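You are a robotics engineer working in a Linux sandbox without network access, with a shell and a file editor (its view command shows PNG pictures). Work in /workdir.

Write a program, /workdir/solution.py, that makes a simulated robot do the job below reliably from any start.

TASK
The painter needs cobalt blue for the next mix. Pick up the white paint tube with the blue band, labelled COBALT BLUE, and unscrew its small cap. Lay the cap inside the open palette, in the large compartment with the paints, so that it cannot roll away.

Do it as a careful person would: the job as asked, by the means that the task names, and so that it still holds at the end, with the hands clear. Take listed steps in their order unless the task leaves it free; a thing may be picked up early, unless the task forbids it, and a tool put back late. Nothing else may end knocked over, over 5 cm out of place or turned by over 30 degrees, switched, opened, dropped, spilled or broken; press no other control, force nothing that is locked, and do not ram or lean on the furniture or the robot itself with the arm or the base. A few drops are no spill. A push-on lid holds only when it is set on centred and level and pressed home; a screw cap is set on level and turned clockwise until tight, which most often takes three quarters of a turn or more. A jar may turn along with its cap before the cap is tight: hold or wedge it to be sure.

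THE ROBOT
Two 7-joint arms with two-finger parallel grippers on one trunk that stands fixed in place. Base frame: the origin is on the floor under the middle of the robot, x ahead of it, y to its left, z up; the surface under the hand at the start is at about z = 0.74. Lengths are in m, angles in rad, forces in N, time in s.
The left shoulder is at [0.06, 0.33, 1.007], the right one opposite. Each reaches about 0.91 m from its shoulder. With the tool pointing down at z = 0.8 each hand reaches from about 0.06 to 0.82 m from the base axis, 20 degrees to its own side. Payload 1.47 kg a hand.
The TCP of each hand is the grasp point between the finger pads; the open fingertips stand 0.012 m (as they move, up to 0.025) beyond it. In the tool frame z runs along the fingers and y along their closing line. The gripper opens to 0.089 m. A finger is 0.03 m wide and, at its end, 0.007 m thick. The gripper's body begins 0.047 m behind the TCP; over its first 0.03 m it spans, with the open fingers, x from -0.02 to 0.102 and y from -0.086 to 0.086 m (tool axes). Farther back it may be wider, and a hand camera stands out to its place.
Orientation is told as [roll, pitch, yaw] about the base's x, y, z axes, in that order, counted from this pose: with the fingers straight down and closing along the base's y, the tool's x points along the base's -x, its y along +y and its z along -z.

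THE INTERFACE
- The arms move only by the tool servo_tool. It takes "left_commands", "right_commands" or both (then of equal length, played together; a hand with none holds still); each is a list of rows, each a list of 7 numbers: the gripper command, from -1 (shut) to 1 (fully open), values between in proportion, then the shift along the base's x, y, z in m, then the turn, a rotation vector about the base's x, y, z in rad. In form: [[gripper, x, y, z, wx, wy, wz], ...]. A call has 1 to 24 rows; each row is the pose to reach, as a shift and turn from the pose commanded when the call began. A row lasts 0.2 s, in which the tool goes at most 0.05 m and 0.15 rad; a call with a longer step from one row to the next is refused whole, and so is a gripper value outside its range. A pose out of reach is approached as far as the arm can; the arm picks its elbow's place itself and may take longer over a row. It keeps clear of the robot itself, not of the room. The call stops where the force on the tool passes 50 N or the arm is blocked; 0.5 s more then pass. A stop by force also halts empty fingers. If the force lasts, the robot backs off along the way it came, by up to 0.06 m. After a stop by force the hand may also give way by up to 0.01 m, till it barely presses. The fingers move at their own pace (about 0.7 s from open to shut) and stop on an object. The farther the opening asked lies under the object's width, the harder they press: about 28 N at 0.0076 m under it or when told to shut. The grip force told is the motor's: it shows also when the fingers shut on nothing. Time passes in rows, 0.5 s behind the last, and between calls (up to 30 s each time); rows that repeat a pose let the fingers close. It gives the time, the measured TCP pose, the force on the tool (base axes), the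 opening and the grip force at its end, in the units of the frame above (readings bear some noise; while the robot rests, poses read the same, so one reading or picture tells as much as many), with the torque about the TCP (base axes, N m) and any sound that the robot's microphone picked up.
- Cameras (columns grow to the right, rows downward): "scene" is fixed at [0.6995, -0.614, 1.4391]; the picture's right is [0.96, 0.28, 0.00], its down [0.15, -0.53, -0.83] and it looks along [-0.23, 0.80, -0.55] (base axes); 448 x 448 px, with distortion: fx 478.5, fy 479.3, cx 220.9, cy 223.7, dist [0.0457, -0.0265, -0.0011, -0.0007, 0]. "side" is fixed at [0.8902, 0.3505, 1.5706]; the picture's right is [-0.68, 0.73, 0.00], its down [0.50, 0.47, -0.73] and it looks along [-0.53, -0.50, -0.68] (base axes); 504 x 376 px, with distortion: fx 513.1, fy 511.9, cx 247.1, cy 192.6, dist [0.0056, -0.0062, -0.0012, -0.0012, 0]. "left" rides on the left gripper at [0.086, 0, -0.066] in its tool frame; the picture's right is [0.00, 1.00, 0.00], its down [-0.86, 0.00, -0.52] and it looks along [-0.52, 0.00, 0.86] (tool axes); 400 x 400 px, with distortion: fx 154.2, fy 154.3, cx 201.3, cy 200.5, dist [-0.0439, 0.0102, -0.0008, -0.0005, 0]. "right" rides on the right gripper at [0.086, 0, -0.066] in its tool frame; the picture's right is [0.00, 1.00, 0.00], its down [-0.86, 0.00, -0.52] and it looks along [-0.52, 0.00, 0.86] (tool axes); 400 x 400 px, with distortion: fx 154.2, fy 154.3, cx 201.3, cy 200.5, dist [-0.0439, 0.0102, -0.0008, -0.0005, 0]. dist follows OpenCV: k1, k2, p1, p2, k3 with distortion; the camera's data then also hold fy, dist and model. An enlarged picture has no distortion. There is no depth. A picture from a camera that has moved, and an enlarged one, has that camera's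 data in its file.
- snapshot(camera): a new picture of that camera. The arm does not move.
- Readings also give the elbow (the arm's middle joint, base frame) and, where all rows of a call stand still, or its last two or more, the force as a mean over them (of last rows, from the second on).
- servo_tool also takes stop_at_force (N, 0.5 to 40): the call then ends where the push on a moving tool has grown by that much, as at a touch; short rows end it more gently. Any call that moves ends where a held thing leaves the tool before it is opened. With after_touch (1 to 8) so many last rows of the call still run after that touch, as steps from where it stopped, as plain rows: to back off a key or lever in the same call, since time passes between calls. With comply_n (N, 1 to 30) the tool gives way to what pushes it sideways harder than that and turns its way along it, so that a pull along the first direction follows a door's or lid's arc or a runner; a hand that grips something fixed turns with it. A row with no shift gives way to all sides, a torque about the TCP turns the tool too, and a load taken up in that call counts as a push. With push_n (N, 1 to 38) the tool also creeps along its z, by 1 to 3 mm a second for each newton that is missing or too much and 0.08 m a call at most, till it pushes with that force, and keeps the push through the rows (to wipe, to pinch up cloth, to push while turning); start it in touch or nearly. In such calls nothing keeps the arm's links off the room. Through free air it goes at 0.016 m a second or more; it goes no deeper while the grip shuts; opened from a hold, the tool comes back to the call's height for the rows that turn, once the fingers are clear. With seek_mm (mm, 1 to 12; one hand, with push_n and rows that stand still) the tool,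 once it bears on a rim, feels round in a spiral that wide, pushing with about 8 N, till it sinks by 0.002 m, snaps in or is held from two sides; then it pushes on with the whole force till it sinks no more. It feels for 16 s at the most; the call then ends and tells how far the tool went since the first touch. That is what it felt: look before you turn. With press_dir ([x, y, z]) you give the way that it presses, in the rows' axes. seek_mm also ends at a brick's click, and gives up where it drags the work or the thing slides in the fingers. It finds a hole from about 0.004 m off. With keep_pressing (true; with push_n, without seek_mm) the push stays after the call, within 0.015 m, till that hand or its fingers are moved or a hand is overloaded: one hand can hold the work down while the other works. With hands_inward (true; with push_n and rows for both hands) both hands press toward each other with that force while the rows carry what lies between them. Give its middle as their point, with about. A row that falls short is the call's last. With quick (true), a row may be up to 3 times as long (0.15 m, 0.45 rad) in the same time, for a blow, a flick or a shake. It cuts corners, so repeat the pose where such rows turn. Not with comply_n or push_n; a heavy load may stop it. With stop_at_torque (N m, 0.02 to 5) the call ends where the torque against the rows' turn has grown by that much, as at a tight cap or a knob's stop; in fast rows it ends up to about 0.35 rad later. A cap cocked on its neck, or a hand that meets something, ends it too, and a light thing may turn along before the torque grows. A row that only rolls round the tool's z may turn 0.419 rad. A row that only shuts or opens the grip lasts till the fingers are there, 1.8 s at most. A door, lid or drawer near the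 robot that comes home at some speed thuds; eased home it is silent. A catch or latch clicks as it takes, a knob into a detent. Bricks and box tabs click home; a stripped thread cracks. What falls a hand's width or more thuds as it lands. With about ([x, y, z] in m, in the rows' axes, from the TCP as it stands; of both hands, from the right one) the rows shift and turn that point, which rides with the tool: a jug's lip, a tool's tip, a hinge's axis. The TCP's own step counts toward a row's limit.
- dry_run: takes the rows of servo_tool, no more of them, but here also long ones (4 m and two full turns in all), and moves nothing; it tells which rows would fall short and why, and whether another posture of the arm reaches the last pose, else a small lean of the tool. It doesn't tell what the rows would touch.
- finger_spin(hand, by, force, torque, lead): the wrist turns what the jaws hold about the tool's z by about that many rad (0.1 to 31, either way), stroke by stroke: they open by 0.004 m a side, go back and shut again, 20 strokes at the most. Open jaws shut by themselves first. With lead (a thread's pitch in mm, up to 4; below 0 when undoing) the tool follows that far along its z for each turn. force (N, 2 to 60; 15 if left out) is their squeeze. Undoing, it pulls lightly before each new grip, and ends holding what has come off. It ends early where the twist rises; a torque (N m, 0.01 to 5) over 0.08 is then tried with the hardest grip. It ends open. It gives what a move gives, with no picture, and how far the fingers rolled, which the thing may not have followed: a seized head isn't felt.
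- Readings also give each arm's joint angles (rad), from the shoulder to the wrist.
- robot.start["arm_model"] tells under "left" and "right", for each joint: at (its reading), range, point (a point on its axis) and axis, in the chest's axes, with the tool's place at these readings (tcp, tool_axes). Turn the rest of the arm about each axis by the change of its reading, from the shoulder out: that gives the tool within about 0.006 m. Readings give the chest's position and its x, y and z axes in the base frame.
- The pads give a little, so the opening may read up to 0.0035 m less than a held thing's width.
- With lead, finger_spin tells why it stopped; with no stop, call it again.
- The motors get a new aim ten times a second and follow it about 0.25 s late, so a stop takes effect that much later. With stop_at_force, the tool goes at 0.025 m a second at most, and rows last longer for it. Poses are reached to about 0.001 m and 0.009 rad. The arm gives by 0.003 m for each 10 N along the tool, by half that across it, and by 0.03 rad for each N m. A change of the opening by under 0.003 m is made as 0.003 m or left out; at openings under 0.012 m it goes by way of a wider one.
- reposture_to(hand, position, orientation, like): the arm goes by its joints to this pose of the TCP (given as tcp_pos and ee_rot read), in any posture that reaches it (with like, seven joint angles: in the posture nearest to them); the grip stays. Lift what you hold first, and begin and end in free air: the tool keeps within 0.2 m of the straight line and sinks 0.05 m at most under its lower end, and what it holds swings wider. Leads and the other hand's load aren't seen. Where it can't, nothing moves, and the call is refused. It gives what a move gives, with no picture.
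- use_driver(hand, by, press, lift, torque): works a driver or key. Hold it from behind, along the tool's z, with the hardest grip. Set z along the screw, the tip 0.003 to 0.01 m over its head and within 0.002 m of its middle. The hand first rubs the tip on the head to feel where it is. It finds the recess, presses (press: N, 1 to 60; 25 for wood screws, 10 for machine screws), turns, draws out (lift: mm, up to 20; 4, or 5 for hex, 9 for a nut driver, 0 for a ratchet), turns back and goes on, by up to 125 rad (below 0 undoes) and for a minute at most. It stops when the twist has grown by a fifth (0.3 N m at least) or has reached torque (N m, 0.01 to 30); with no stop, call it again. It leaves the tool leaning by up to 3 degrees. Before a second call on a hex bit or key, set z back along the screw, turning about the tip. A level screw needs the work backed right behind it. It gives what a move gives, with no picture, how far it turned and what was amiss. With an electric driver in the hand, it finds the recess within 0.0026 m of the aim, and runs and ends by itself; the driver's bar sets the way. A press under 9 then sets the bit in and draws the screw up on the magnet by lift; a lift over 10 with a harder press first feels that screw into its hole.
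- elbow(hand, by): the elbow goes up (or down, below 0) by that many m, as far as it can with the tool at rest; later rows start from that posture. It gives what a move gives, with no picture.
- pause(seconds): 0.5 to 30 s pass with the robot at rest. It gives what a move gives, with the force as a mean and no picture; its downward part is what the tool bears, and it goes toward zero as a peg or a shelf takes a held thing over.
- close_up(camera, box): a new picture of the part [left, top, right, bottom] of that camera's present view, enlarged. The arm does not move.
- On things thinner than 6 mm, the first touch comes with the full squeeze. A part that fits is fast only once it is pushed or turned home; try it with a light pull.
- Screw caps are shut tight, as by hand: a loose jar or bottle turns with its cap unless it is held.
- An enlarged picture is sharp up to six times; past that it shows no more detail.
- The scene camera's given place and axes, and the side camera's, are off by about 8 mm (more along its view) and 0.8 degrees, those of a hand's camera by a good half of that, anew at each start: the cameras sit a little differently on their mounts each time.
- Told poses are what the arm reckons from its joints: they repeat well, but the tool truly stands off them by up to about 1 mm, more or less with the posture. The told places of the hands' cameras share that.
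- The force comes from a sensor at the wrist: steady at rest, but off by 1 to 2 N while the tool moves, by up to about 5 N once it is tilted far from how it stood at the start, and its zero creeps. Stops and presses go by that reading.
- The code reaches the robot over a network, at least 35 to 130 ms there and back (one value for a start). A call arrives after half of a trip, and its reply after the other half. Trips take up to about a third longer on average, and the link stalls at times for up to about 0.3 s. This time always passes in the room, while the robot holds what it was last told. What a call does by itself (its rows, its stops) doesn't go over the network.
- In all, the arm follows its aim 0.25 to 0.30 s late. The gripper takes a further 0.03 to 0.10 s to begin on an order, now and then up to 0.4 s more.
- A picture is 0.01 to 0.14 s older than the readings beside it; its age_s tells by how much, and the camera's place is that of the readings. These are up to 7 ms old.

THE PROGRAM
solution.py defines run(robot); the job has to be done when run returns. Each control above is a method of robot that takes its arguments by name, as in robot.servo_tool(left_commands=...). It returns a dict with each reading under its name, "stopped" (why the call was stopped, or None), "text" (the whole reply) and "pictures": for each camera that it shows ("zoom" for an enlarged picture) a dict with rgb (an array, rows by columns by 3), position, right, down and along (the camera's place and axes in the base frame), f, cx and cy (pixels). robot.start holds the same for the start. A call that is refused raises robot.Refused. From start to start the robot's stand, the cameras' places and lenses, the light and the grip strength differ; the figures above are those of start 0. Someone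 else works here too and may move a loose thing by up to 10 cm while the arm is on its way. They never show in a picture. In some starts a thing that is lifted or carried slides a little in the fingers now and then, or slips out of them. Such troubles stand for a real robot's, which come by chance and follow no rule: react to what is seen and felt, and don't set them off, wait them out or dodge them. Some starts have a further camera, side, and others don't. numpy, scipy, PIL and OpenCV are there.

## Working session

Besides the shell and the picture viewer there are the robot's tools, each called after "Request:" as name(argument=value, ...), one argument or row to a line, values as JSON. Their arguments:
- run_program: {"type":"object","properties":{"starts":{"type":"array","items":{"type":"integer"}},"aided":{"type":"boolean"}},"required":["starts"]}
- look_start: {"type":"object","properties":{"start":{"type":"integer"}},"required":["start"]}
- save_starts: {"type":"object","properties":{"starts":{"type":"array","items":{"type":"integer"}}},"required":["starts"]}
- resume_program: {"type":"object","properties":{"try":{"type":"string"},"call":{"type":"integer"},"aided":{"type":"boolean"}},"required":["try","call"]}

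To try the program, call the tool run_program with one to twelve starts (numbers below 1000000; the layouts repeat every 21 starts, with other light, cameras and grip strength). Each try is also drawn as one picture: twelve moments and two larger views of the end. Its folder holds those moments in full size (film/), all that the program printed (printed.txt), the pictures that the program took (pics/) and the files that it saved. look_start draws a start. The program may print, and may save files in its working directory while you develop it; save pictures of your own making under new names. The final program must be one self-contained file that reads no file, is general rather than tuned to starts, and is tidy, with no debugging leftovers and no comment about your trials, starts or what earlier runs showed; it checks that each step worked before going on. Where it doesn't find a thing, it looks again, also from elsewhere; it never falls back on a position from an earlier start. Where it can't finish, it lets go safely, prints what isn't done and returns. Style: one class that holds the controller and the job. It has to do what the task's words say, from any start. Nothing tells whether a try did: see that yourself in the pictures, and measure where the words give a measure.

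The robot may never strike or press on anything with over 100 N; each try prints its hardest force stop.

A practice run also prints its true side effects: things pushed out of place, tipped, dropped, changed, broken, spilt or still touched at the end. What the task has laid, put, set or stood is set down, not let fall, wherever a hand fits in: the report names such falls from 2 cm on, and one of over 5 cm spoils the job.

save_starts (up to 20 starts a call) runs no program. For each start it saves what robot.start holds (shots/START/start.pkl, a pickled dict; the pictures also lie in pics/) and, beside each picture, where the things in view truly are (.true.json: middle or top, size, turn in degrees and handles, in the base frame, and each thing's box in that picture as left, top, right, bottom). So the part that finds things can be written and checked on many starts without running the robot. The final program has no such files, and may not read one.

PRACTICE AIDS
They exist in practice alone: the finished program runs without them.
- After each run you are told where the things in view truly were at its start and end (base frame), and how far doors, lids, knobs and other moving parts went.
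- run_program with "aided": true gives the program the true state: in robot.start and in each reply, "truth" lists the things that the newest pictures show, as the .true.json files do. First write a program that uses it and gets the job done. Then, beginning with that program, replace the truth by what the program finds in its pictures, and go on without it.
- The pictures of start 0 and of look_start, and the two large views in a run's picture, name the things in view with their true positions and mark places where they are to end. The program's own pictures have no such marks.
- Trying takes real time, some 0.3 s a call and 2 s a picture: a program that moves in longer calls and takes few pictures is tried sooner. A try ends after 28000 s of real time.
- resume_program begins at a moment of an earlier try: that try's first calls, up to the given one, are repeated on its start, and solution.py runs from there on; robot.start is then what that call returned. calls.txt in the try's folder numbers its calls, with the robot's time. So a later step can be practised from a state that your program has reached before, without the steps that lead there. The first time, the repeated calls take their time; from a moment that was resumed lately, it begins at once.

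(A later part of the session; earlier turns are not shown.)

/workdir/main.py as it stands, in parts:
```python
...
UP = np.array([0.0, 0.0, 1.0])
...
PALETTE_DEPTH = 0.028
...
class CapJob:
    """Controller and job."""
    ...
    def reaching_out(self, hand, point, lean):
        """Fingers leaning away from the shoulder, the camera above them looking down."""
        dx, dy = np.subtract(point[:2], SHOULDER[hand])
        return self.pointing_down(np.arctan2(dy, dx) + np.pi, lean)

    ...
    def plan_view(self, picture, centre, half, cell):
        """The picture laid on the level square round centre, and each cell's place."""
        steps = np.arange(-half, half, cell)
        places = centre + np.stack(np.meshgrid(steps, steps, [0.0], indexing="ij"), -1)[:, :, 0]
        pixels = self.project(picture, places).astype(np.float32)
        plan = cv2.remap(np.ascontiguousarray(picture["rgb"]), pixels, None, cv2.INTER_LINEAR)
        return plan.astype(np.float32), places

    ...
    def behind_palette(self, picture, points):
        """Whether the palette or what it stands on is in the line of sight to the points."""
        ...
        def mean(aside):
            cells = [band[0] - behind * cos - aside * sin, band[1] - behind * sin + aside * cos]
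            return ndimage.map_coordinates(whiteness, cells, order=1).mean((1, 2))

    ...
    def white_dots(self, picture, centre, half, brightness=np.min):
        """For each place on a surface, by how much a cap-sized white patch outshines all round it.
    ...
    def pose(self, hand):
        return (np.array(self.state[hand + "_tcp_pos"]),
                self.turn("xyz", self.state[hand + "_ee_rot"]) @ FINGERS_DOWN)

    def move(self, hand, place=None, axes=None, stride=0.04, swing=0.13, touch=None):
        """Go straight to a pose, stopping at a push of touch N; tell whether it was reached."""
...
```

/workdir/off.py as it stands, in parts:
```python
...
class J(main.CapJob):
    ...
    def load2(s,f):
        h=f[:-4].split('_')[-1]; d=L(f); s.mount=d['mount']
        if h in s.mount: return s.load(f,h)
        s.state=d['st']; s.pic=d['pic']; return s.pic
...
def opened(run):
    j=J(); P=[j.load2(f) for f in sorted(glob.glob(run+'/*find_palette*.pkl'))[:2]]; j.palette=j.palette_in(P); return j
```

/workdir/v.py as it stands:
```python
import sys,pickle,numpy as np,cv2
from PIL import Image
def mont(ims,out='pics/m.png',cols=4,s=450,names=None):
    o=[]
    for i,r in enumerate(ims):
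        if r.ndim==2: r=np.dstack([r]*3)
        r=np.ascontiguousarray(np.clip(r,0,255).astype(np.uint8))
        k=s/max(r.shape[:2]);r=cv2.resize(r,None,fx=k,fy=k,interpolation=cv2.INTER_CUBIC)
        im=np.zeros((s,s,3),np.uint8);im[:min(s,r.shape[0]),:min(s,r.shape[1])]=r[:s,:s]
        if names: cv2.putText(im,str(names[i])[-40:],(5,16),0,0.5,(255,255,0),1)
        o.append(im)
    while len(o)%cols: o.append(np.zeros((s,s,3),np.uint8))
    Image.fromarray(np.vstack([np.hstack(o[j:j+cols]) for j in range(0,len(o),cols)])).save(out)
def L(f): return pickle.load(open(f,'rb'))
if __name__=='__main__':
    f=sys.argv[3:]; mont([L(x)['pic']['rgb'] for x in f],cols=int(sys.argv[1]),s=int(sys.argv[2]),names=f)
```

View /workdir/pics/m.png

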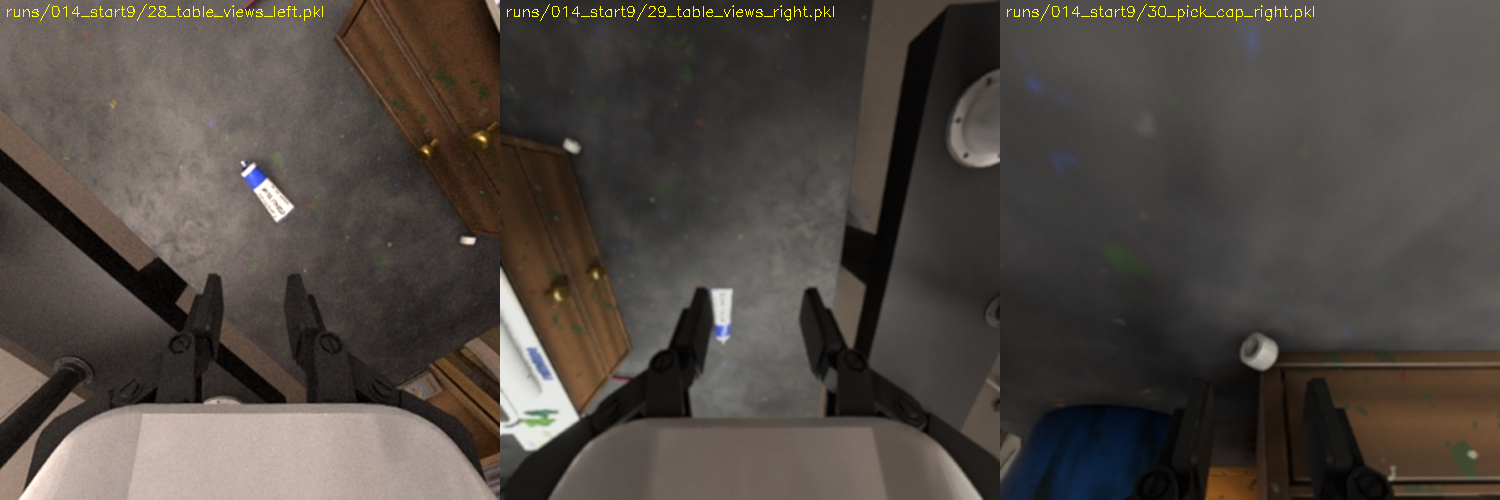

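```bash
cd /workdir; cp main.py solution.py; grep -n -A12 "29_table_views" runs/014_start9/printed.txt | cut -c1-260; echo; grep -n -B3 -A12 "== pick_cap" runs/014_start15/printed.txt | cut -c1-220 | head -60
```

```text
156:234.9 LOOK 29_table_views_right {'paint tube': [0.481, 0.006, 0.748], 'tube cap': [0.698, -0.296, 0.749]}
157-234.9 == find_loose_cap [ 0.7005 -0.297   0.749 ]
158-237.0 grip right [0.04] [0.4192, -0.1507, 0.9797] j7 2.21 F [0.4, 0.2, 0.5] Tz -0.01 w 0.04 0.1   
159-246.6 move right True [0.6108, -0.3039, 0.9722] j7 -2.522 F [-0.4, 0.0, 0.7] Tz -0.01 w 0.04 0.0   
160-254.5 move right True [0.6787, -0.2992, 0.804] j7 -2.367 F [-0.2, -0.2, 0.6] Tz -0.01 w 0.04 0.1   cap [ 2.4  1.4 58.3] 140.0 90  
161-254.5 LOOK 30_pick_cap_right {'paint tube': [0.481, 0.006, 0.748], 'tube cap': [0.698, -0.296, 0.749]}
162-255.8 move right True [0.6595, -0.3002, 0.851] j7 -2.407 F [-0.4, -0.3, 0.3] Tz 0.01 w 0.04 0.0   
163-257.0 move right True [0.6099, -0.3009, 0.8809] j7 -2.395 F [-0.2, -0.2, 0.3] Tz 0.00 w 0.04 0.0   
164-257.0 == pick_cap None
165-258.8 move right True [0.61, -0.3007, 0.9818] j7 -2.529 F [-0.1, -0.2, 0.4] Tz -0.00 w 0.04 0.0   
166-259.6 grip right [0.04] [0.6101, -0.3004, 0.9815] j7 -2.529 F [0.0, -0.1, 0.3] Tz 0.00 w 0.04 0.0   
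167-264.9 move right True [0.7201, -0.0672, 1.052] j7 0.555 F [-1.1, -0.4, 0.5] Tz 0.00 w 0.04 0.1   
168-264.9 LOOK 31_cap_in_palette_right {'paint tube': [0.481, 0.006, 0.748], 'tube cap': [0.698, -0.296, 0.749]}

176-277.5 grip left [0.024 0.   ] [0.3536, 0.3272, 0.7661] j7 2.293 F [-0.5, -0.3, -0.8] Tz -0.00 w 0.0176 26.4   cap [ 2.5 -0.  20.1] 12.0 180  
177-278.8 move left True [0.3533, 0.3277, 0.816] j7 2.279 F [-0.4, -0.1, -0.9] Tz 0.02 w 0.0176 27.0   cap [ 2.3 -0.5 21. ] 12.0 180  
178-279.9 move left True [0.3535, 0.3275, 0.8473] j7 2.269 F [-0.2, -0.4, -0.6] Tz 0.01 w 0.0176 26.7   cap [ 2.5 -0.3 21.3] 12.0 180  
179:279.9 == pick_cap None
180-279.9 == free_spot [ 0.7831 -0.109   0.8996]
181-284.4 move left False [0.4175, 0.1056, 0.9097] j7 0.89 F [-0.5, -0.2, -0.9] Tz -0.01 w 0.0176 27.0   cap [ 2.1 -0.3 20.7] -102.0 160  
182-284.4 == lay_cap None
183-284.4 == free_spot [ 0.7831 -0.109   0.8996]
184-285.2 move left False [0.4173, 0.1057, 0.9096] j7 0.89 F [-0.5, -0.1, -0.7] Tz -0.01 w 0.0176 27.0   cap [ 2.  -0.  20.7] -102.0 160  
185-285.2 == lay_cap None
186-285.2 == free_spot [ 0.7831 -0.109   0.8996]
187-286.1 move left False [0.4174, 0.1056, 0.9096] j7 0.89 F [-0.2, 0.0, -0.7] Tz -0.00 w 0.0176 27.1   cap [ 2.1 -0.2 20.6] -102.0 160  
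188-286.1 == lay_cap None
189-286.1 == free_spot [ 0.7831 -0.109   0.8996]
190-286.9 move left False [0.4174, 0.1056, 0.9096] j7 0.89 F [-0.4, -0.3, -0.7] Tz -0.01 w 0.0176 26.7   cap [ 2.1 -0.2 20.6] -102.0 160  
191-286.9 == lay_cap None
```

Request:
run_program(
  starts=[100,101,102,103,104,105],
)

```text
start 100: the program ran to its end; ended at 144 s after 64 calls; force stops 0; side effects: none; picture: runs/015_start100/film.png
truly, at the start (base frame, m): paint tube middle [0.43, 0.004, 0.748], turned -180.0 degrees; tube cap middle [0.43, 0.059, 0.756], turned -180.0 degrees
truly, at the end (base frame, m): paint tube middle [0.43, 0.005, 0.748], turned 180.0 degrees; water mister middle [0.57, 0.54, 0.852], turned -90.0 degrees; paint tube middle [0.636, 0.384, 0.748], turned 98.0 degrees; rigger brush middle [0.761, -0.257, 0.914], turned 5.0 degrees; detail brush middle [0.769, -0.266, 0.901], turned 5.0 degrees; round brush middle [0.772, -0.246, 0.901], turned 5.0 degrees
truly, parts that move: upper paint drawer slides from 0 (shut) to 155 (open) mm: 0 at the start, 0 to 0 on the way, 0 at the end; palette lid turns from 0 (shut) to 109 (open) degrees: 109 at the start, 109 to 109 on the way, 109 at the end; lower paint drawer slides from 0 (shut) to 155 (open) mm: 0 at the start, 0 to 0 on the way, 0 at the end; bucket handle turns from -36 (shut) to 100 (open) degrees: -36 at the start, -36 to -36 on the way, -36 at the end; easel frame turns from 0 (shut) to 7 (open) degrees: 0 at the start, 0 to 0 on the way, 0 at the end
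Done: the cap is unscrewed and lies in the palette's large compartment.

start 101: the program ran to its end; ended at 143 s after 64 calls; force stops 0; side effects: none; picture: runs/015_start101/film.png
truly, at the start (base frame, m): paint tube middle [0.43, 0.004, 0.748], turned -180.0 degrees; tube cap middle [0.43, 0.059, 0.756], turned -180.0 degrees
truly, at the end (base frame, m): paint tube middle [0.43, 0.005, 0.748], turned -180.0 degrees; water mister middle [0.57, 0.54, 0.852], turned -90.0 degrees; paint tube middle [0.636, 0.384, 0.748], turned 98.0 degrees; rigger brush middle [0.761, -0.257, 0.914], turned 5.0 degrees; detail brush middle [0.769, -0.266, 0.901], turned 5.0 degrees; round brush middle [0.772, -0.246, 0.901], turned 5.0 degrees; tube cap middle [0.69, 0.392, 0.756], turned 98.0 degrees
truly, parts that move: upper paint drawer slides from 0 (shut) to 155 (open) mm: 0 at the start, 0 to 0 on the way, 0 at the end; palette lid turns from 0 (shut) to 109 (open) degrees: 109 at the start, 109 to 109 on the way, 109 at the end; lower paint drawer slides from 0 (shut) to 155 (open) mm: 0 at the start, 0 to 0 on the way, 0 at the end; bucket handle turns from -36 (shut) to 100 (open) degrees: -36 at the start, -36 to -36 on the way, -36 at the end; easel frame turns from 0 (shut) to 7 (open) degrees: 0 at the start, 0 to 0 on the way, 0 at the end
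Done: the cap is unscrewed and lies in the palette's large compartment.

start 102: the program ran to its end; ended at 299 s after 129 calls; force stops 0; side effects: none; picture: runs/015_start102/film.png
truly, at the start (base frame, m): paint tube middle [0.43, 0.005, 0.748], turned -180.0 degrees
truly, at the end (base frame, m): paint tube middle [0.429, 0.004, 0.748], turned 179.0 degrees; water mister middle [0.57, 0.54, 0.852], turned -90.0 degrees; paint tube middle [0.636, 0.384, 0.748], turned 98.0 degrees; tube cap middle [0.648, -0.228, 0.749], turned 116.0 degrees; rigger brush middle [0.761, -0.256, 0.914], turned 5.0 degrees; detail brush middle [0.769, -0.266, 0.901], turned 5.0 degrees; round brush middle [0.772, -0.246, 0.901], turned 5.0 degrees; tube cap middle [0.69, 0.392, 0.756], turned 98.0 degrees
truly, parts that move: upper paint drawer slides from 0 (shut) to 155 (open) mm: 0 at the start, 0 to 0 on the way, 0 at the end; palette lid turns from 0 (shut) to 109 (open) degrees: 109 at the start, 109 to 109 on the way, 109 at the end; lower paint drawer slides from 0 (shut) to 155 (open) mm: 0 at the start, 0 to 0 on the way, 0 at the end; bucket handle turns from -36 (shut) to 100 (open) degrees: -36 at the start, -36 to -36 on the way, -36 at the end
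Not done: laying the cap in the palette (the cap is seen neither in the palette nor on the table).

start 103: the program ran to its end; ended at 139 s after 62 calls; force stops 0; side effects: none; picture: runs/015_start103/film.png
truly, at the start (base frame, m): paint tube middle [0.43, 0.004, 0.748], turned -180.0 degrees; tube cap middle [0.43, 0.059, 0.756], turned -180.0 degrees
truly, at the end (base frame, m): paint tube middle [0.43, 0.003, 0.748], turned -180.0 degrees; water mister middle [0.57, 0.54, 0.852], turned -90.0 degrees; paint tube middle [0.636, 0.384, 0.748], turned 98.0 degrees; rigger brush middle [0.761, -0.257, 0.914], turned 5.0 degrees; detail brush middle [0.769, -0.266, 0.901], turned 5.0 degrees; round brush middle [0.772, -0.246, 0.901], turned 5.0 degrees
truly, parts that move: upper paint drawer slides from 0 (shut) to 155 (open) mm: 0 at the start, 0 to 0 on the way, 0 at the end; palette lid turns from 0 (shut) to 109 (open) degrees: 109 at the start, 109 to 109 on the way, 109 at the end; lower paint drawer slides from 0 (shut) to 155 (open) mm: 0 at the start, 0 to 0 on the way, 0 at the end; easel frame turns from 0 (shut) to 7 (open) degrees: 0 at the start, 0 to 0 on the way, 0 at the end
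Done: the cap is unscrewed and lies in the palette's large compartment.

start 104: the program ran to its end; ended at 152 s after 60 calls; force stops 0; side effects: none; picture: runs/015_start104/film.png
truly, at the start (base frame, m): paint tube middle [0.43, 0.004, 0.748], turned -180.0 degrees; tube cap middle [0.43, 0.059, 0.756], turned -180.0 degrees
truly, at the end (base frame, m): paint tube middle [0.434, -0.016, 0.748], turned 172.0 degrees; water mister middle [0.57, 0.54, 0.852], turned -90.0 degrees; paint tube middle [0.636, 0.384, 0.748], turned 98.0 degrees; rigger brush middle [0.761, -0.257, 0.914], turned 5.0 degrees; detail brush middle [0.769, -0.266, 0.901], turned 5.0 degrees
truly, parts that move: upper paint drawer slides from 0 (shut) to 155 (open) mm: 0 at the start, 0 to 0 on the way, 0 at the end; palette lid turns from 0 (shut) to 109 (open) degrees: 109 at the start, 109 to 109 on the way, 109 at the end; lower paint drawer slides from 0 (shut) to 155 (open) mm: 0 at the start, 0 to 0 on the way, 0 at the end; easel frame turns from 0 (shut) to 7 (open) degrees: 0 at the start, 0 to 0 on the way, 0 at the end
Done: the cap is unscrewed and lies in the palette's large compartment.

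start 105: the program ran to its end; ended at 164 s after 66 calls; force stops 0; side effects: none; picture: runs/015_start105/film.png
truly, at the start (base frame, m): paint tube middle [0.48, 0.004, 0.748], turned -180.0 degrees; tube cap middle [0.48, 0.059, 0.756], turned -180.0 degrees
truly, at the end (base frame, m): paint tube middle [0.478, 0.002, 0.748], turned -179.0 degrees; water mister middle [0.62, 0.54, 0.852], turned -90.0 degrees
truly, parts that move: upper paint drawer slides from 0 (shut) to 155 (open) mm: 0 at the start, 0 to 0 on the way, 0 at the end; palette lid turns from 0 (shut) to 109 (open) degrees: 109 at the start, 109 to 109 on the way, 109 at the end; lower paint drawer slides from 0 (shut) to 155 (open) mm: 0 at the start, 0 to 0 on the way, 0 at the end; bucket handle turns from -36 (shut) to 100 (open) degrees: -36 at the start, -36 to -36 on the way, -36 at the end
Done: the cap is unscrewed and lies in the palette's large compartment.
```

```bash
cd /workdir; cut -c1-200 runs/015_start102/calls.txt | sed -n 1,140p; ls runs/015_start102/pics | grep png | tr '\n' ' '
```

```text
1 1.2 s servo_tool
2 3.2 s servo_tool
3 8.4 s servo_tool
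4 8.4 s close_up
5 8.7 s snapshot
6 11.3 s servo_tool
7 11.4 s close_up
8 11.6 s snapshot
9 14.7 s servo_tool
10 18.6 s servo_tool
11 23.0 s servo_tool
12 27.3 s servo_tool
13 27.4 s snapshot
14 29.7 s servo_tool
15 29.7 s close_up
16 29.9 s close_up
17 33.9 s servo_tool
18 33.9 s close_up
19 36.5 s servo_tool
20 36.6 s close_up
21 37.8 s servo_tool
22 38.8 s servo_tool
23 39.8 s servo_tool
24 40.8 s servo_tool
25 43.0 s servo_tool
26 43.0 s close_up
27 46.0 s servo_tool
28 46.0 s close_up
29 50.0 s servo_tool
30 53.0 s servo_tool
31 53.1 s close_up
32 56.3 s servo_tool
33 59.3 s servo_tool
34 59.4 s close_up
35 61.0 s servo_tool
36 61.1 s close_up
37 62.1 s servo_tool
38 63.1 s servo_tool
39 66.3 s servo_tool
40 67.6 s servo_tool
41 115.4 s finger_spin
42 117.2 s servo_tool
43 118.3 s servo_tool
44 120.5 s servo_tool
45 122.9 s servo_tool
46 123.7 s servo_tool
47 126.4 s servo_tool
48 127.6 s servo_tool
49 129.4 s servo_tool
50 132.3 s servo_tool
51 136.7 s servo_tool
52 139.7 s servo_tool
53 140.7 s servo_tool
54 141.9 s servo_tool
55 143.7 s servo_tool
56 143.8 s close_up
57 145.8 s servo_tool
58 145.8 s close_up
59 150.0 s servo_tool
60 152.6 s servo_tool
61 152.7 s snapshot
62 156.1 s servo_tool
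63 159.0 s servo_tool
64 159.1 s snapshot
65 162.7 s servo_tool
66 163.7 s servo_tool
67 168.0 s servo_tool
68 172.2 s servo_tool
69 179.9 s servo_tool
70 179.9 s close_up
71 181.4 s servo_tool
72 182.7 s servo_tool
73 184.3 s servo_tool
74 185.1 s servo_tool
75 190.5 s servo_tool
76 190.6 s close_up
77 192.0 s servo_tool
78 192.1 s close_up
79 195.9 s servo_tool
80 195.9 s snapshot
81 199.3 s servo_tool
82 202.2 s servo_tool
83 202.3 s snapshot
84 205.7 s servo_tool
85 206.5 s servo_tool
86 209.9 s servo_tool
87 217.6 s servo_tool
88 217.6 s close_up
89 219.0 s servo_tool
90 220.2 s servo_tool
91 221.8 s servo_tool
92 222.6 s servo_tool
93 225.8 s servo_tool
94 229.0 s servo_tool
95 229.1 s close_up
96 230.5 s servo_tool
97 230.6 s close_up
98 234.4 s servo_tool
99 234.4 s snapshot
100 237.7 s servo_tool
101 241.2 s servo_tool
102 241.3 s snapshot
103 244.7 s servo_tool
104 245.5 s servo_tool
105 249.9 s servo_tool
106 254.1 s servo_tool
107 261.8 s servo_tool
108 261.8 s close_up
109 263.2 s servo_tool
110 264.4 s servo_tool
111 266.1 s servo_tool
112 266.9 s servo_tool
113 272.1 s servo_tool
114 272.2 s close_up
115 273.4 s servo_tool
116 273.5 s close_up
117 278.8 s servo_tool
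118 278.8 s snapshot
119 282.0 s servo_tool
120 284.8 s servo_tool
121 284.9 s snapshot
122 289.2 s servo_tool
123 291.6 s servo_tool
124 291.6 s snapshot
125 293.8 s servo_tool
126 296.1 s servo_tool
127 296.2 s snapshot
128 299.0 s servo_tool
129 299.0 s snapshot
000_left.png 000_right.png 000_scene.png 000_side.png 005_zoom.png 006_left.png 008_zoom.png 009_left.png 016_right.png 019_zoom.png 020_zoom.png 022_zoom.png 025_zoom.png 032_zoom.png 034_zoom.png 038_zoom.png 042_zoom.png 044_zoom.png 070_zoom.png 073_zoom.png 076_right.png 080_left.png 088_zoom.png 095_zoom.png 097_zoom.png 099_right.png 103_left.png 109_zoom.png 117_zoom.png 119_zoom.png 121_right.png 125_left.png 132_zoom.png 139_zoom.png 141_zoom.png 143_right.png 146_left.png 150_right.png 153_left.png 155_scene.png 
```

View /workdir/runs/015_start102/film.png

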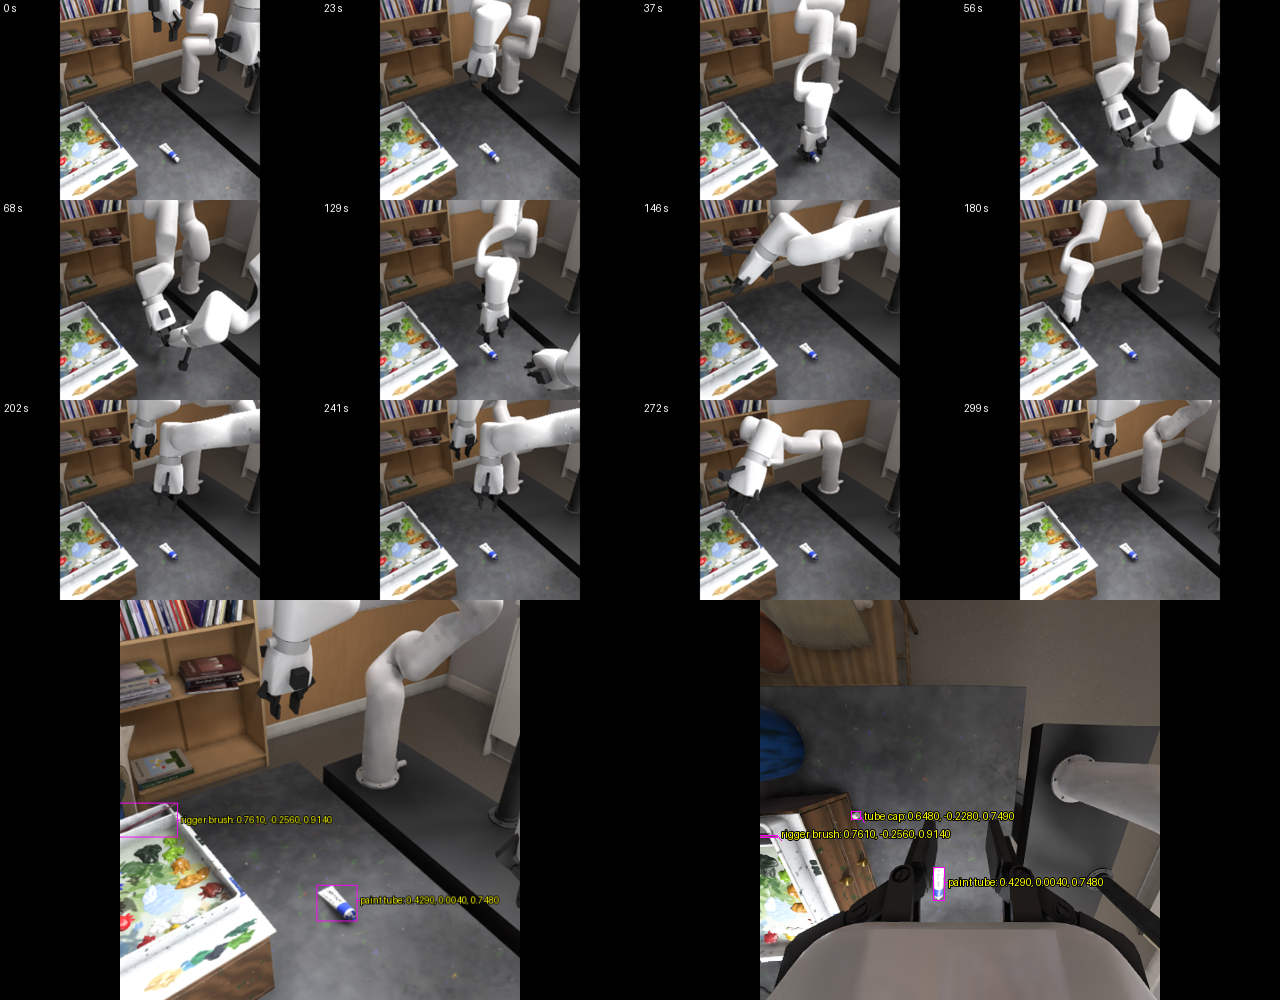

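```bash
cd /workdir; cat m.py | head -20; python3 m.py 3 500 runs/015_start102/pics/{076_right,080_left,088_zoom,109_zoom,132_zoom,150_right}.png; cat runs/015_start102/pics/088_zoom.json | head -c 900
```

```text
import sys,numpy as np,cv2
from PIL import Image
def m(files,out,cols=3,s=600):
    ims=[]
    for f in files:
        r=np.array(Image.open(f).convert('RGB'));k=s/max(r.shape[:2]);r=cv2.resize(r,None,fx=k,fy=k,interpolation=cv2.INTER_CUBIC)
        im=np.zeros((s,s,3),np.uint8);im[:min(s,r.shape[0]),:min(s,r.shape[1])]=r[:s,:s]
        cv2.putText(im,'/'.join(f.split('/')[-3:])[-34:],(5,16),0,0.5,(255,255,0),1);ims.append(im)
    while len(ims)%cols: ims.append(np.zeros((s,s,3),np.uint8))
    Image.fromarray(np.vstack([np.hstack(ims[j:j+cols]) for j in range(0,len(ims),cols)])).save(out)
if __name__=='__main__': m(sys.argv[3:],'pics/m.png',int(sys.argv[1]),int(sys.argv[2]))
{"position": [0.5112, -0.2339, 0.8337], "right": [-0.0826, 0.9966, 0.0026], "down": [0.5974, 0.0474, 0.8005], "along": [0.7977, 0.0677, -0.5993], "f": 226.5, "cx": 201.5, "cy": 262.5, "age_s": 0.091}
```

View /workdir/pics/m.png

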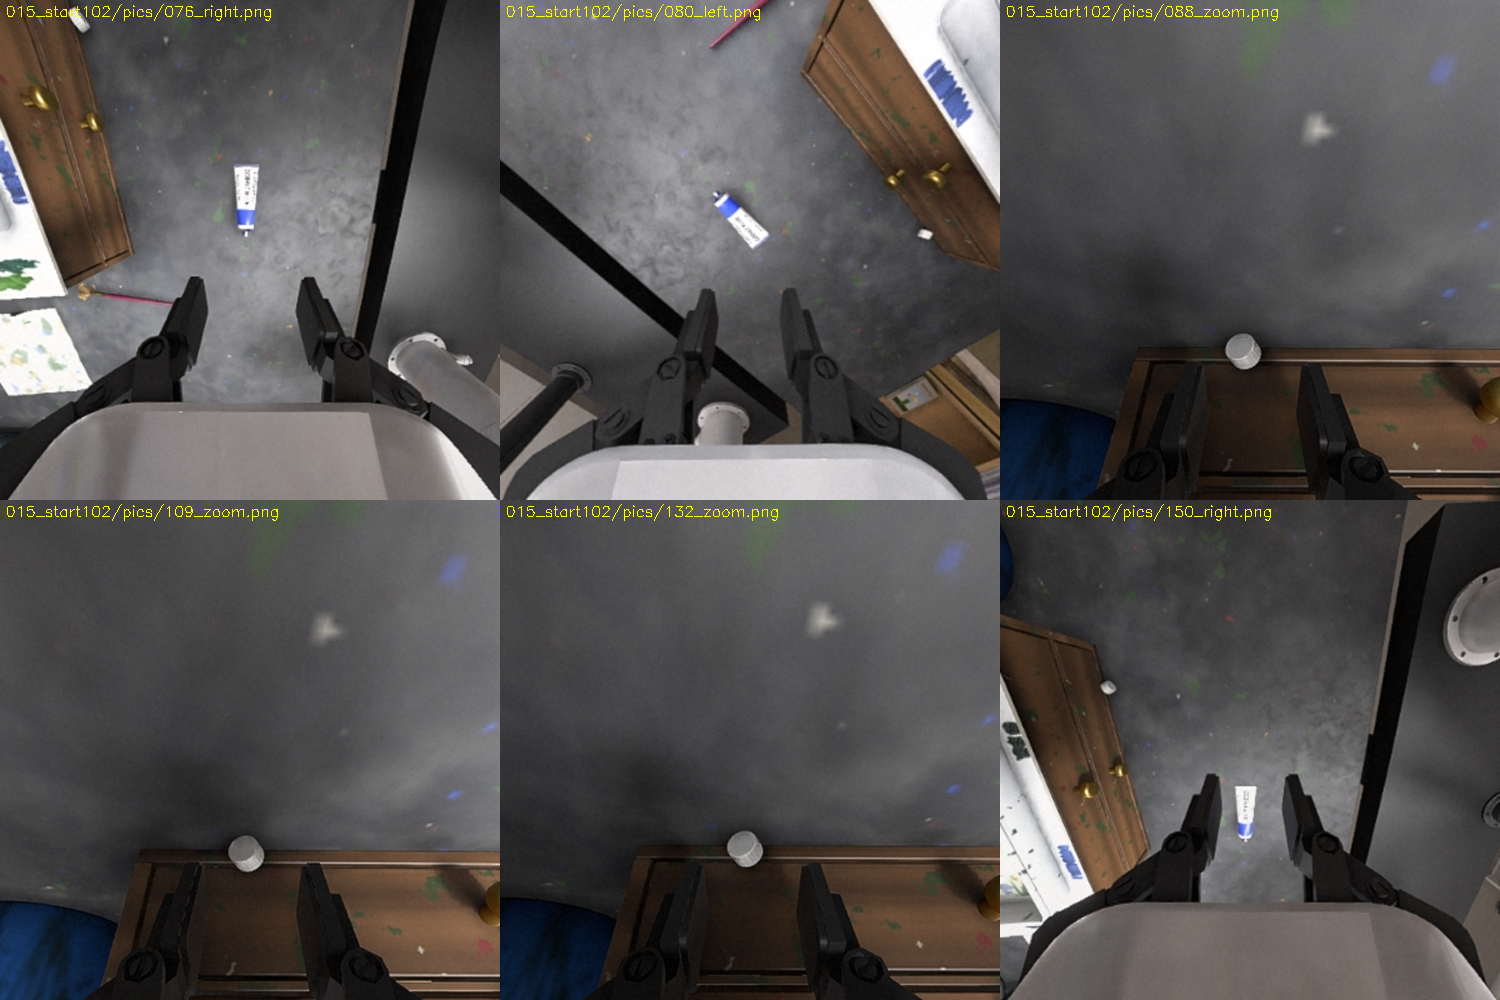

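```bash
cd /workdir; cat > t8.py <<'E'
from off import *
j=opened('runs/014_start9')
p=j.load2('runs/014_start9/30_pick_cap_right.pkl')
cap=np.array([0.7005,-0.297,0.749])
d,pl=j.white_dots(p,np.array([*cap[:2],0.74]),0.07,np.max)
i=np.linalg.norm(pl-cap,axis=2)<0.015
print('unmasked near cap',d[i].max(), 'mask share',j.behind_palette(p,pl)[i].mean())
mont([j.plan_view(p,cap,0.07,0.0015)[0],128+300*d,j.behind_palette(p,pl)*255.],cols=3,s=400)
E
python3 t8.py; grep -n "27[89]\.\|28[0-5]\." runs/014_start15/calls.txt
cat main.py > solution.py; cat >> solution.py <<'E'

def run(robot):
    j=CapJob(robot); j.opening['left']=0.0
    print(robot.start['left_joint angles'], robot.start['right_tcp_pos'])
    spot=np.array([0.7831,-0.109,0.8996]); axes=j.reaching_out('left',spot,0.7)
    over = spot - 0.03 * axes[:, 2] * [1, 1, 0] + (PALETTE_DEPTH + 0.04) * UP
    print(j.move('left',over-[0.29,0,0],axes,0.03)); print(j.state['text'])
    print(j.move('left',over-[0.29,0,0],axes,0.03)); print(j.state['text'])
    h,H=j.pose('left')
    print(robot.dry_run(left_commands=[[-1.0,*map(float,over-[0.29,0,0]-h),*map(float,Rotation.from_matrix(axes@H.T).as_rotvec())]])['text'])
E
```

```text
unmasked near cap 0.31053878775585253 mask share 0.5854430379746836
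130:130 278.8 s servo_tool
131:131 279.9 s servo_tool
132:132 283.5 s servo_tool
133:133 284.4 s servo_tool
134:134 285.2 s servo_tool
```

View /workdir/pics/m.png

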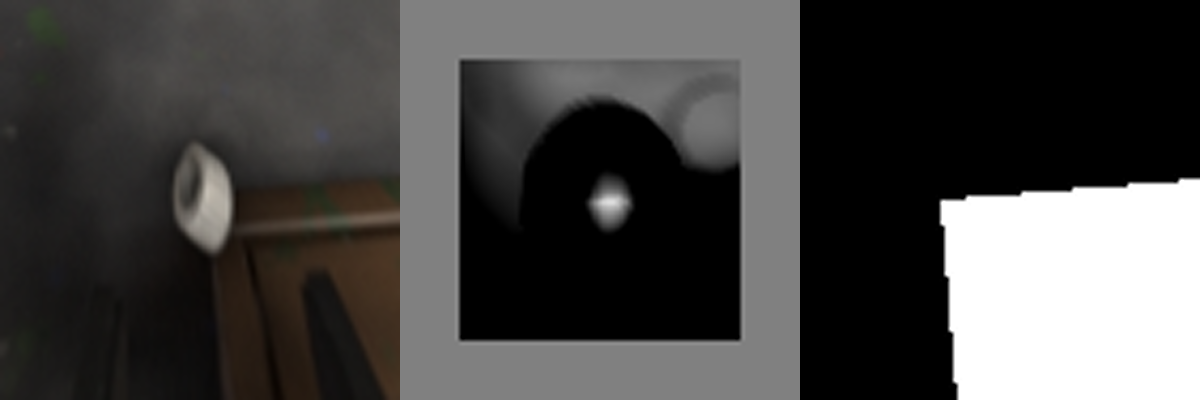

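Request:
resume_program(
  try="014_start15",
  call=131,
  aided=true,
)

```text
start 15: the program ran to its end; ended at 289 s after 4 calls; force stops 0; side effects: tube cobalt/cap is still touched; picture: runs/016_start15/film.png
truly, at the start (base frame, m): paint tube middle [0.43, 0.004, 0.748], turned -180.0 degrees; tube cap middle [0.43, 0.059, 0.756], turned -180.0 degrees
truly, at the end (base frame, m): paint tube middle [0.429, 0.005, 0.748], turned -180.0 degrees; tube cap middle [0.489, -0.106, 0.953], turned 157.0 degrees; test board middle [0.755, -0.087, 0.89], turned -175.0 degrees; upper paint drawer middle [0.735, -0.091, 0.835], slid to 0.0 (shut 0.0, open 0.155); palette middle [0.762, -0.121, 0.909], turned -175.0 degrees; lower paint drawer middle [0.735, -0.091, 0.769], slid to 0.0 (shut 0.0, open 0.155); rigger brush middle [0.761, -0.257, 0.914], turned 5.0 degrees; paint chest middle [0.767, -0.088, 0.814], turned -175.0 degrees; fan stippler brush middle [0.655, 0.185, 0.744], turned -8.0 degrees
truly, parts that move: upper paint drawer slides from 0 (shut) to 155 (open) mm: 0 at the start, 0 to 0 on the way, 0 at the end; palette lid turns from 0 (shut) to 109 (open) degrees: 109 at the start, 109 to 109 on the way, 109 at the end; lower paint drawer slides from 0 (shut) to 155 (open) mm: 0 at the start, 0 to 0 on the way, 0 at the end; water mister trigger turns from 0 (shut) to 20 (open) degrees: -0 at the start, -0 to -0 on the way, -0 at the end
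[-1.408, -1.621, 1.243, 2.684, 1.292, 1.759, 2.269] [0.3608, -0.3182, 1.0502]
True
t: 288.1
left_tcp_pos: [0.4764, -0.0995, 0.9678]
left_ee_rot: [-0.005, 0.698, 2.59]
left_contact_force: [-0.2, -0.2, -0.7]
left_ft_torque: [-0.03, -0.05, 0.02]
left_gripper_width: 0.0176
left_finger_force: 26.5
left_joint angles: [-1.14, -0.29, 1.955, 2.218, 0.185, 0.15, 0.201]
left_elbow: [0.061, 0.2161, 1.282]
right_tcp_pos: [0.3607, -0.3183, 1.0502]
right_ee_rot: [-0.003, 0.25, 1.569]
right_contact_force: [0.4, 0.1, -0.3]
right_ft_torque: [-0.02, 0.06, -0.01]
right_gripper_width: 0.0583
right_finger_force: 0.1
right_joint angles: [0.271, -0.586, -0.03, 2.339, -0.262, 1.45, 1.857]
right_elbow: [-0.0542, -0.363, 1.28]
left joints allow a turn about the tool's z of: [3.84, -3.491]
chest position: [0.0001, 0.0001, 1.0071]
chest axes: [[1.0, 0.0, 0.0], [0.0, 1.0, 0.0], [0.0, 0.0, 1.0]]
True
t: 289.0
left_tcp_pos: [0.4764, -0.0984, 0.9671]
left_ee_rot: [0.005, 0.703, 2.597]
left_contact_force: [-0.9, -0.1, -0.8]
left_ft_torque: [-0.04, -0.14, 0.06]
left_gripper_width: 0.0176
left_finger_force: 27.2
left_joint angles: [-1.143, -0.284, 1.96, 2.225, 0.188, 0.136, 0.199]
left_elbow: [0.0619, 0.2169, 1.2831]
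right_tcp_pos: [0.3608, -0.3183, 1.0502]
right_ee_rot: [-0.003, 0.25, 1.569]
right_contact_force: [0.2, 0.0, -0.2]
right_ft_torque: [0.0, 0.03, 0.0]
right_gripper_width: 0.0583
right_finger_force: 0.1
right_joint angles: [0.271, -0.586, -0.03, 2.339, -0.262, 1.45, 1.857]
right_elbow: [-0.0542, -0.363, 1.28]
left joints allow a turn about the tool's z of: [3.84, -3.491]
chest position: [0.0001, 0.0001, 1.0071]
chest axes: [[1.0, 0.0, 0.0], [0.0, 1.0, 0.0], [0.0, 0.0, 1.0]]
every row is in reach
```

Request:
resume_program(
  try="014_start15",
  call=133,
  aided=true,
)

```text
start 15: the program ran to its end; ended at 286 s after 3 calls; force stops 0; side effects: tube cobalt/cap is still touched; picture: runs/017_start15/film.png
truly, at the start (base frame, m): paint tube middle [0.43, 0.004, 0.748], turned -180.0 degrees; tube cap middle [0.43, 0.059, 0.756], turned -180.0 degrees
truly, at the end (base frame, m): paint tube middle [0.429, 0.005, 0.748], turned -180.0 degrees; tube cap middle [0.424, 0.104, 0.89], turned -102.0 degrees; fan stippler brush middle [0.655, 0.185, 0.744], turned -8.0 degrees; upper paint drawer middle [0.735, -0.091, 0.835], slid to 0.0 (shut 0.0, open 0.155); test board middle [0.755, -0.087, 0.89], turned -175.0 degrees; paint tube middle [0.636, 0.384, 0.748], turned 98.0 degrees; lower paint drawer middle [0.735, -0.091, 0.769], slid to 0.0 (shut 0.0, open 0.155); palette middle [0.762, -0.121, 0.909], turned -175.0 degrees; paint chest middle [0.767, -0.088, 0.814], turned -175.0 degrees; tube cap middle [0.69, 0.392, 0.756], turned 98.0 degrees; rigger brush middle [0.761, -0.257, 0.914], turned 5.0 degrees
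truly, parts that move: upper paint drawer slides from 0 (shut) to 155 (open) mm: 0 at the start, 0 to 0 on the way, 0 at the end; lower paint drawer slides from 0 (shut) to 155 (open) mm: 0 at the start, 0 to 0 on the way, 0 at the end
[-1.021, -1.597, 1.183, 2.508, 1.553, 1.609, 0.89] [0.3608, -0.3182, 1.0502]
False
t: 285.2
left_tcp_pos: [0.4174, 0.1057, 0.9094]
left_ee_rot: [0.342, -0.08, -1.886]
left_contact_force: [-0.4, -0.1, -0.9]
left_ft_torque: [-0.04, -0.08, 0.01]
left_gripper_width: 0.0176
left_finger_force: 26.7
left_joint angles: [-1.021, -1.597, 1.183, 2.508, 1.553, 1.609, 0.89]
left_elbow: [-0.0519, 0.054, 1.0191]
left hand out of reach, approached as far as the arm can: row 1 (row 1: the arm would meet the robot's body; short by 0.015 m and 0.122 rad)
right_tcp_pos: [0.3608, -0.3182, 1.0502]
right_ee_rot: [-0.003, 0.25, 1.571]
right_contact_force: [0.2, 0.1, -0.4]
right_ft_torque: [-0.02, 0.03, 0.0]
right_gripper_width: 0.0583
right_finger_force: 0.0
right_joint angles: [0.272, -0.586, -0.03, 2.339, -0.262, 1.45, 1.857]
right_elbow: [-0.0542, -0.363, 1.28]
left joints allow a turn about the tool's z of: [2.618, 0.0]
chest position: [0.0001, 0.0001, 1.0071]
chest axes: [[1.0, 0.0, 0.0], [0.0, 1.0, 0.0], [0.0, 0.0, 1.0]]
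False
t: 286.1
left_tcp_pos: [0.4175, 0.1056, 0.9094]
left_ee_rot: [0.342, -0.08, -1.886]
left_contact_force: [-0.6, -0.1, -0.9]
left_ft_torque: [-0.03, -0.11, 0.02]
left_gripper_width: 0.0176
left_finger_force: 26.8
left_joint angles: [-1.021, -1.597, 1.183, 2.508, 1.553, 1.609, 0.89]
left_elbow: [-0.0519, 0.054, 1.0191]
left hand out of reach, approached as far as the arm can: row 1 (row 1: the arm would meet the robot's body; short by 0.015 m and 0.122 rad)
right_tcp_pos: [0.3608, -0.3182, 1.0502]
right_ee_rot: [-0.003, 0.25, 1.571]
right_contact_force: [0.0, -0.1, -0.4]
right_ft_torque: [0.01, 0.01, 0.01]
right_gripper_width: 0.0583
right_finger_force: 0.0
right_joint angles: [0.272, -0.586, -0.03, 2.339, -0.262, 1.45, 1.857]
right_elbow: [-0.0542, -0.363, 1.28]
left joints allow a turn about the tool's z of: [2.618, 0.0]
chest position: [0.0001, 0.0001, 1.0071]
chest axes: [[1.0, 0.0, 0.0], [0.0, 1.0, 0.0], [0.0, 0.0, 1.0]]
left hand would fall short: row 1 (row 1: the arm would meet the robot's body; short by 0.221 m and 1.833 rad; another posture of the arm reaches the last pose)
```

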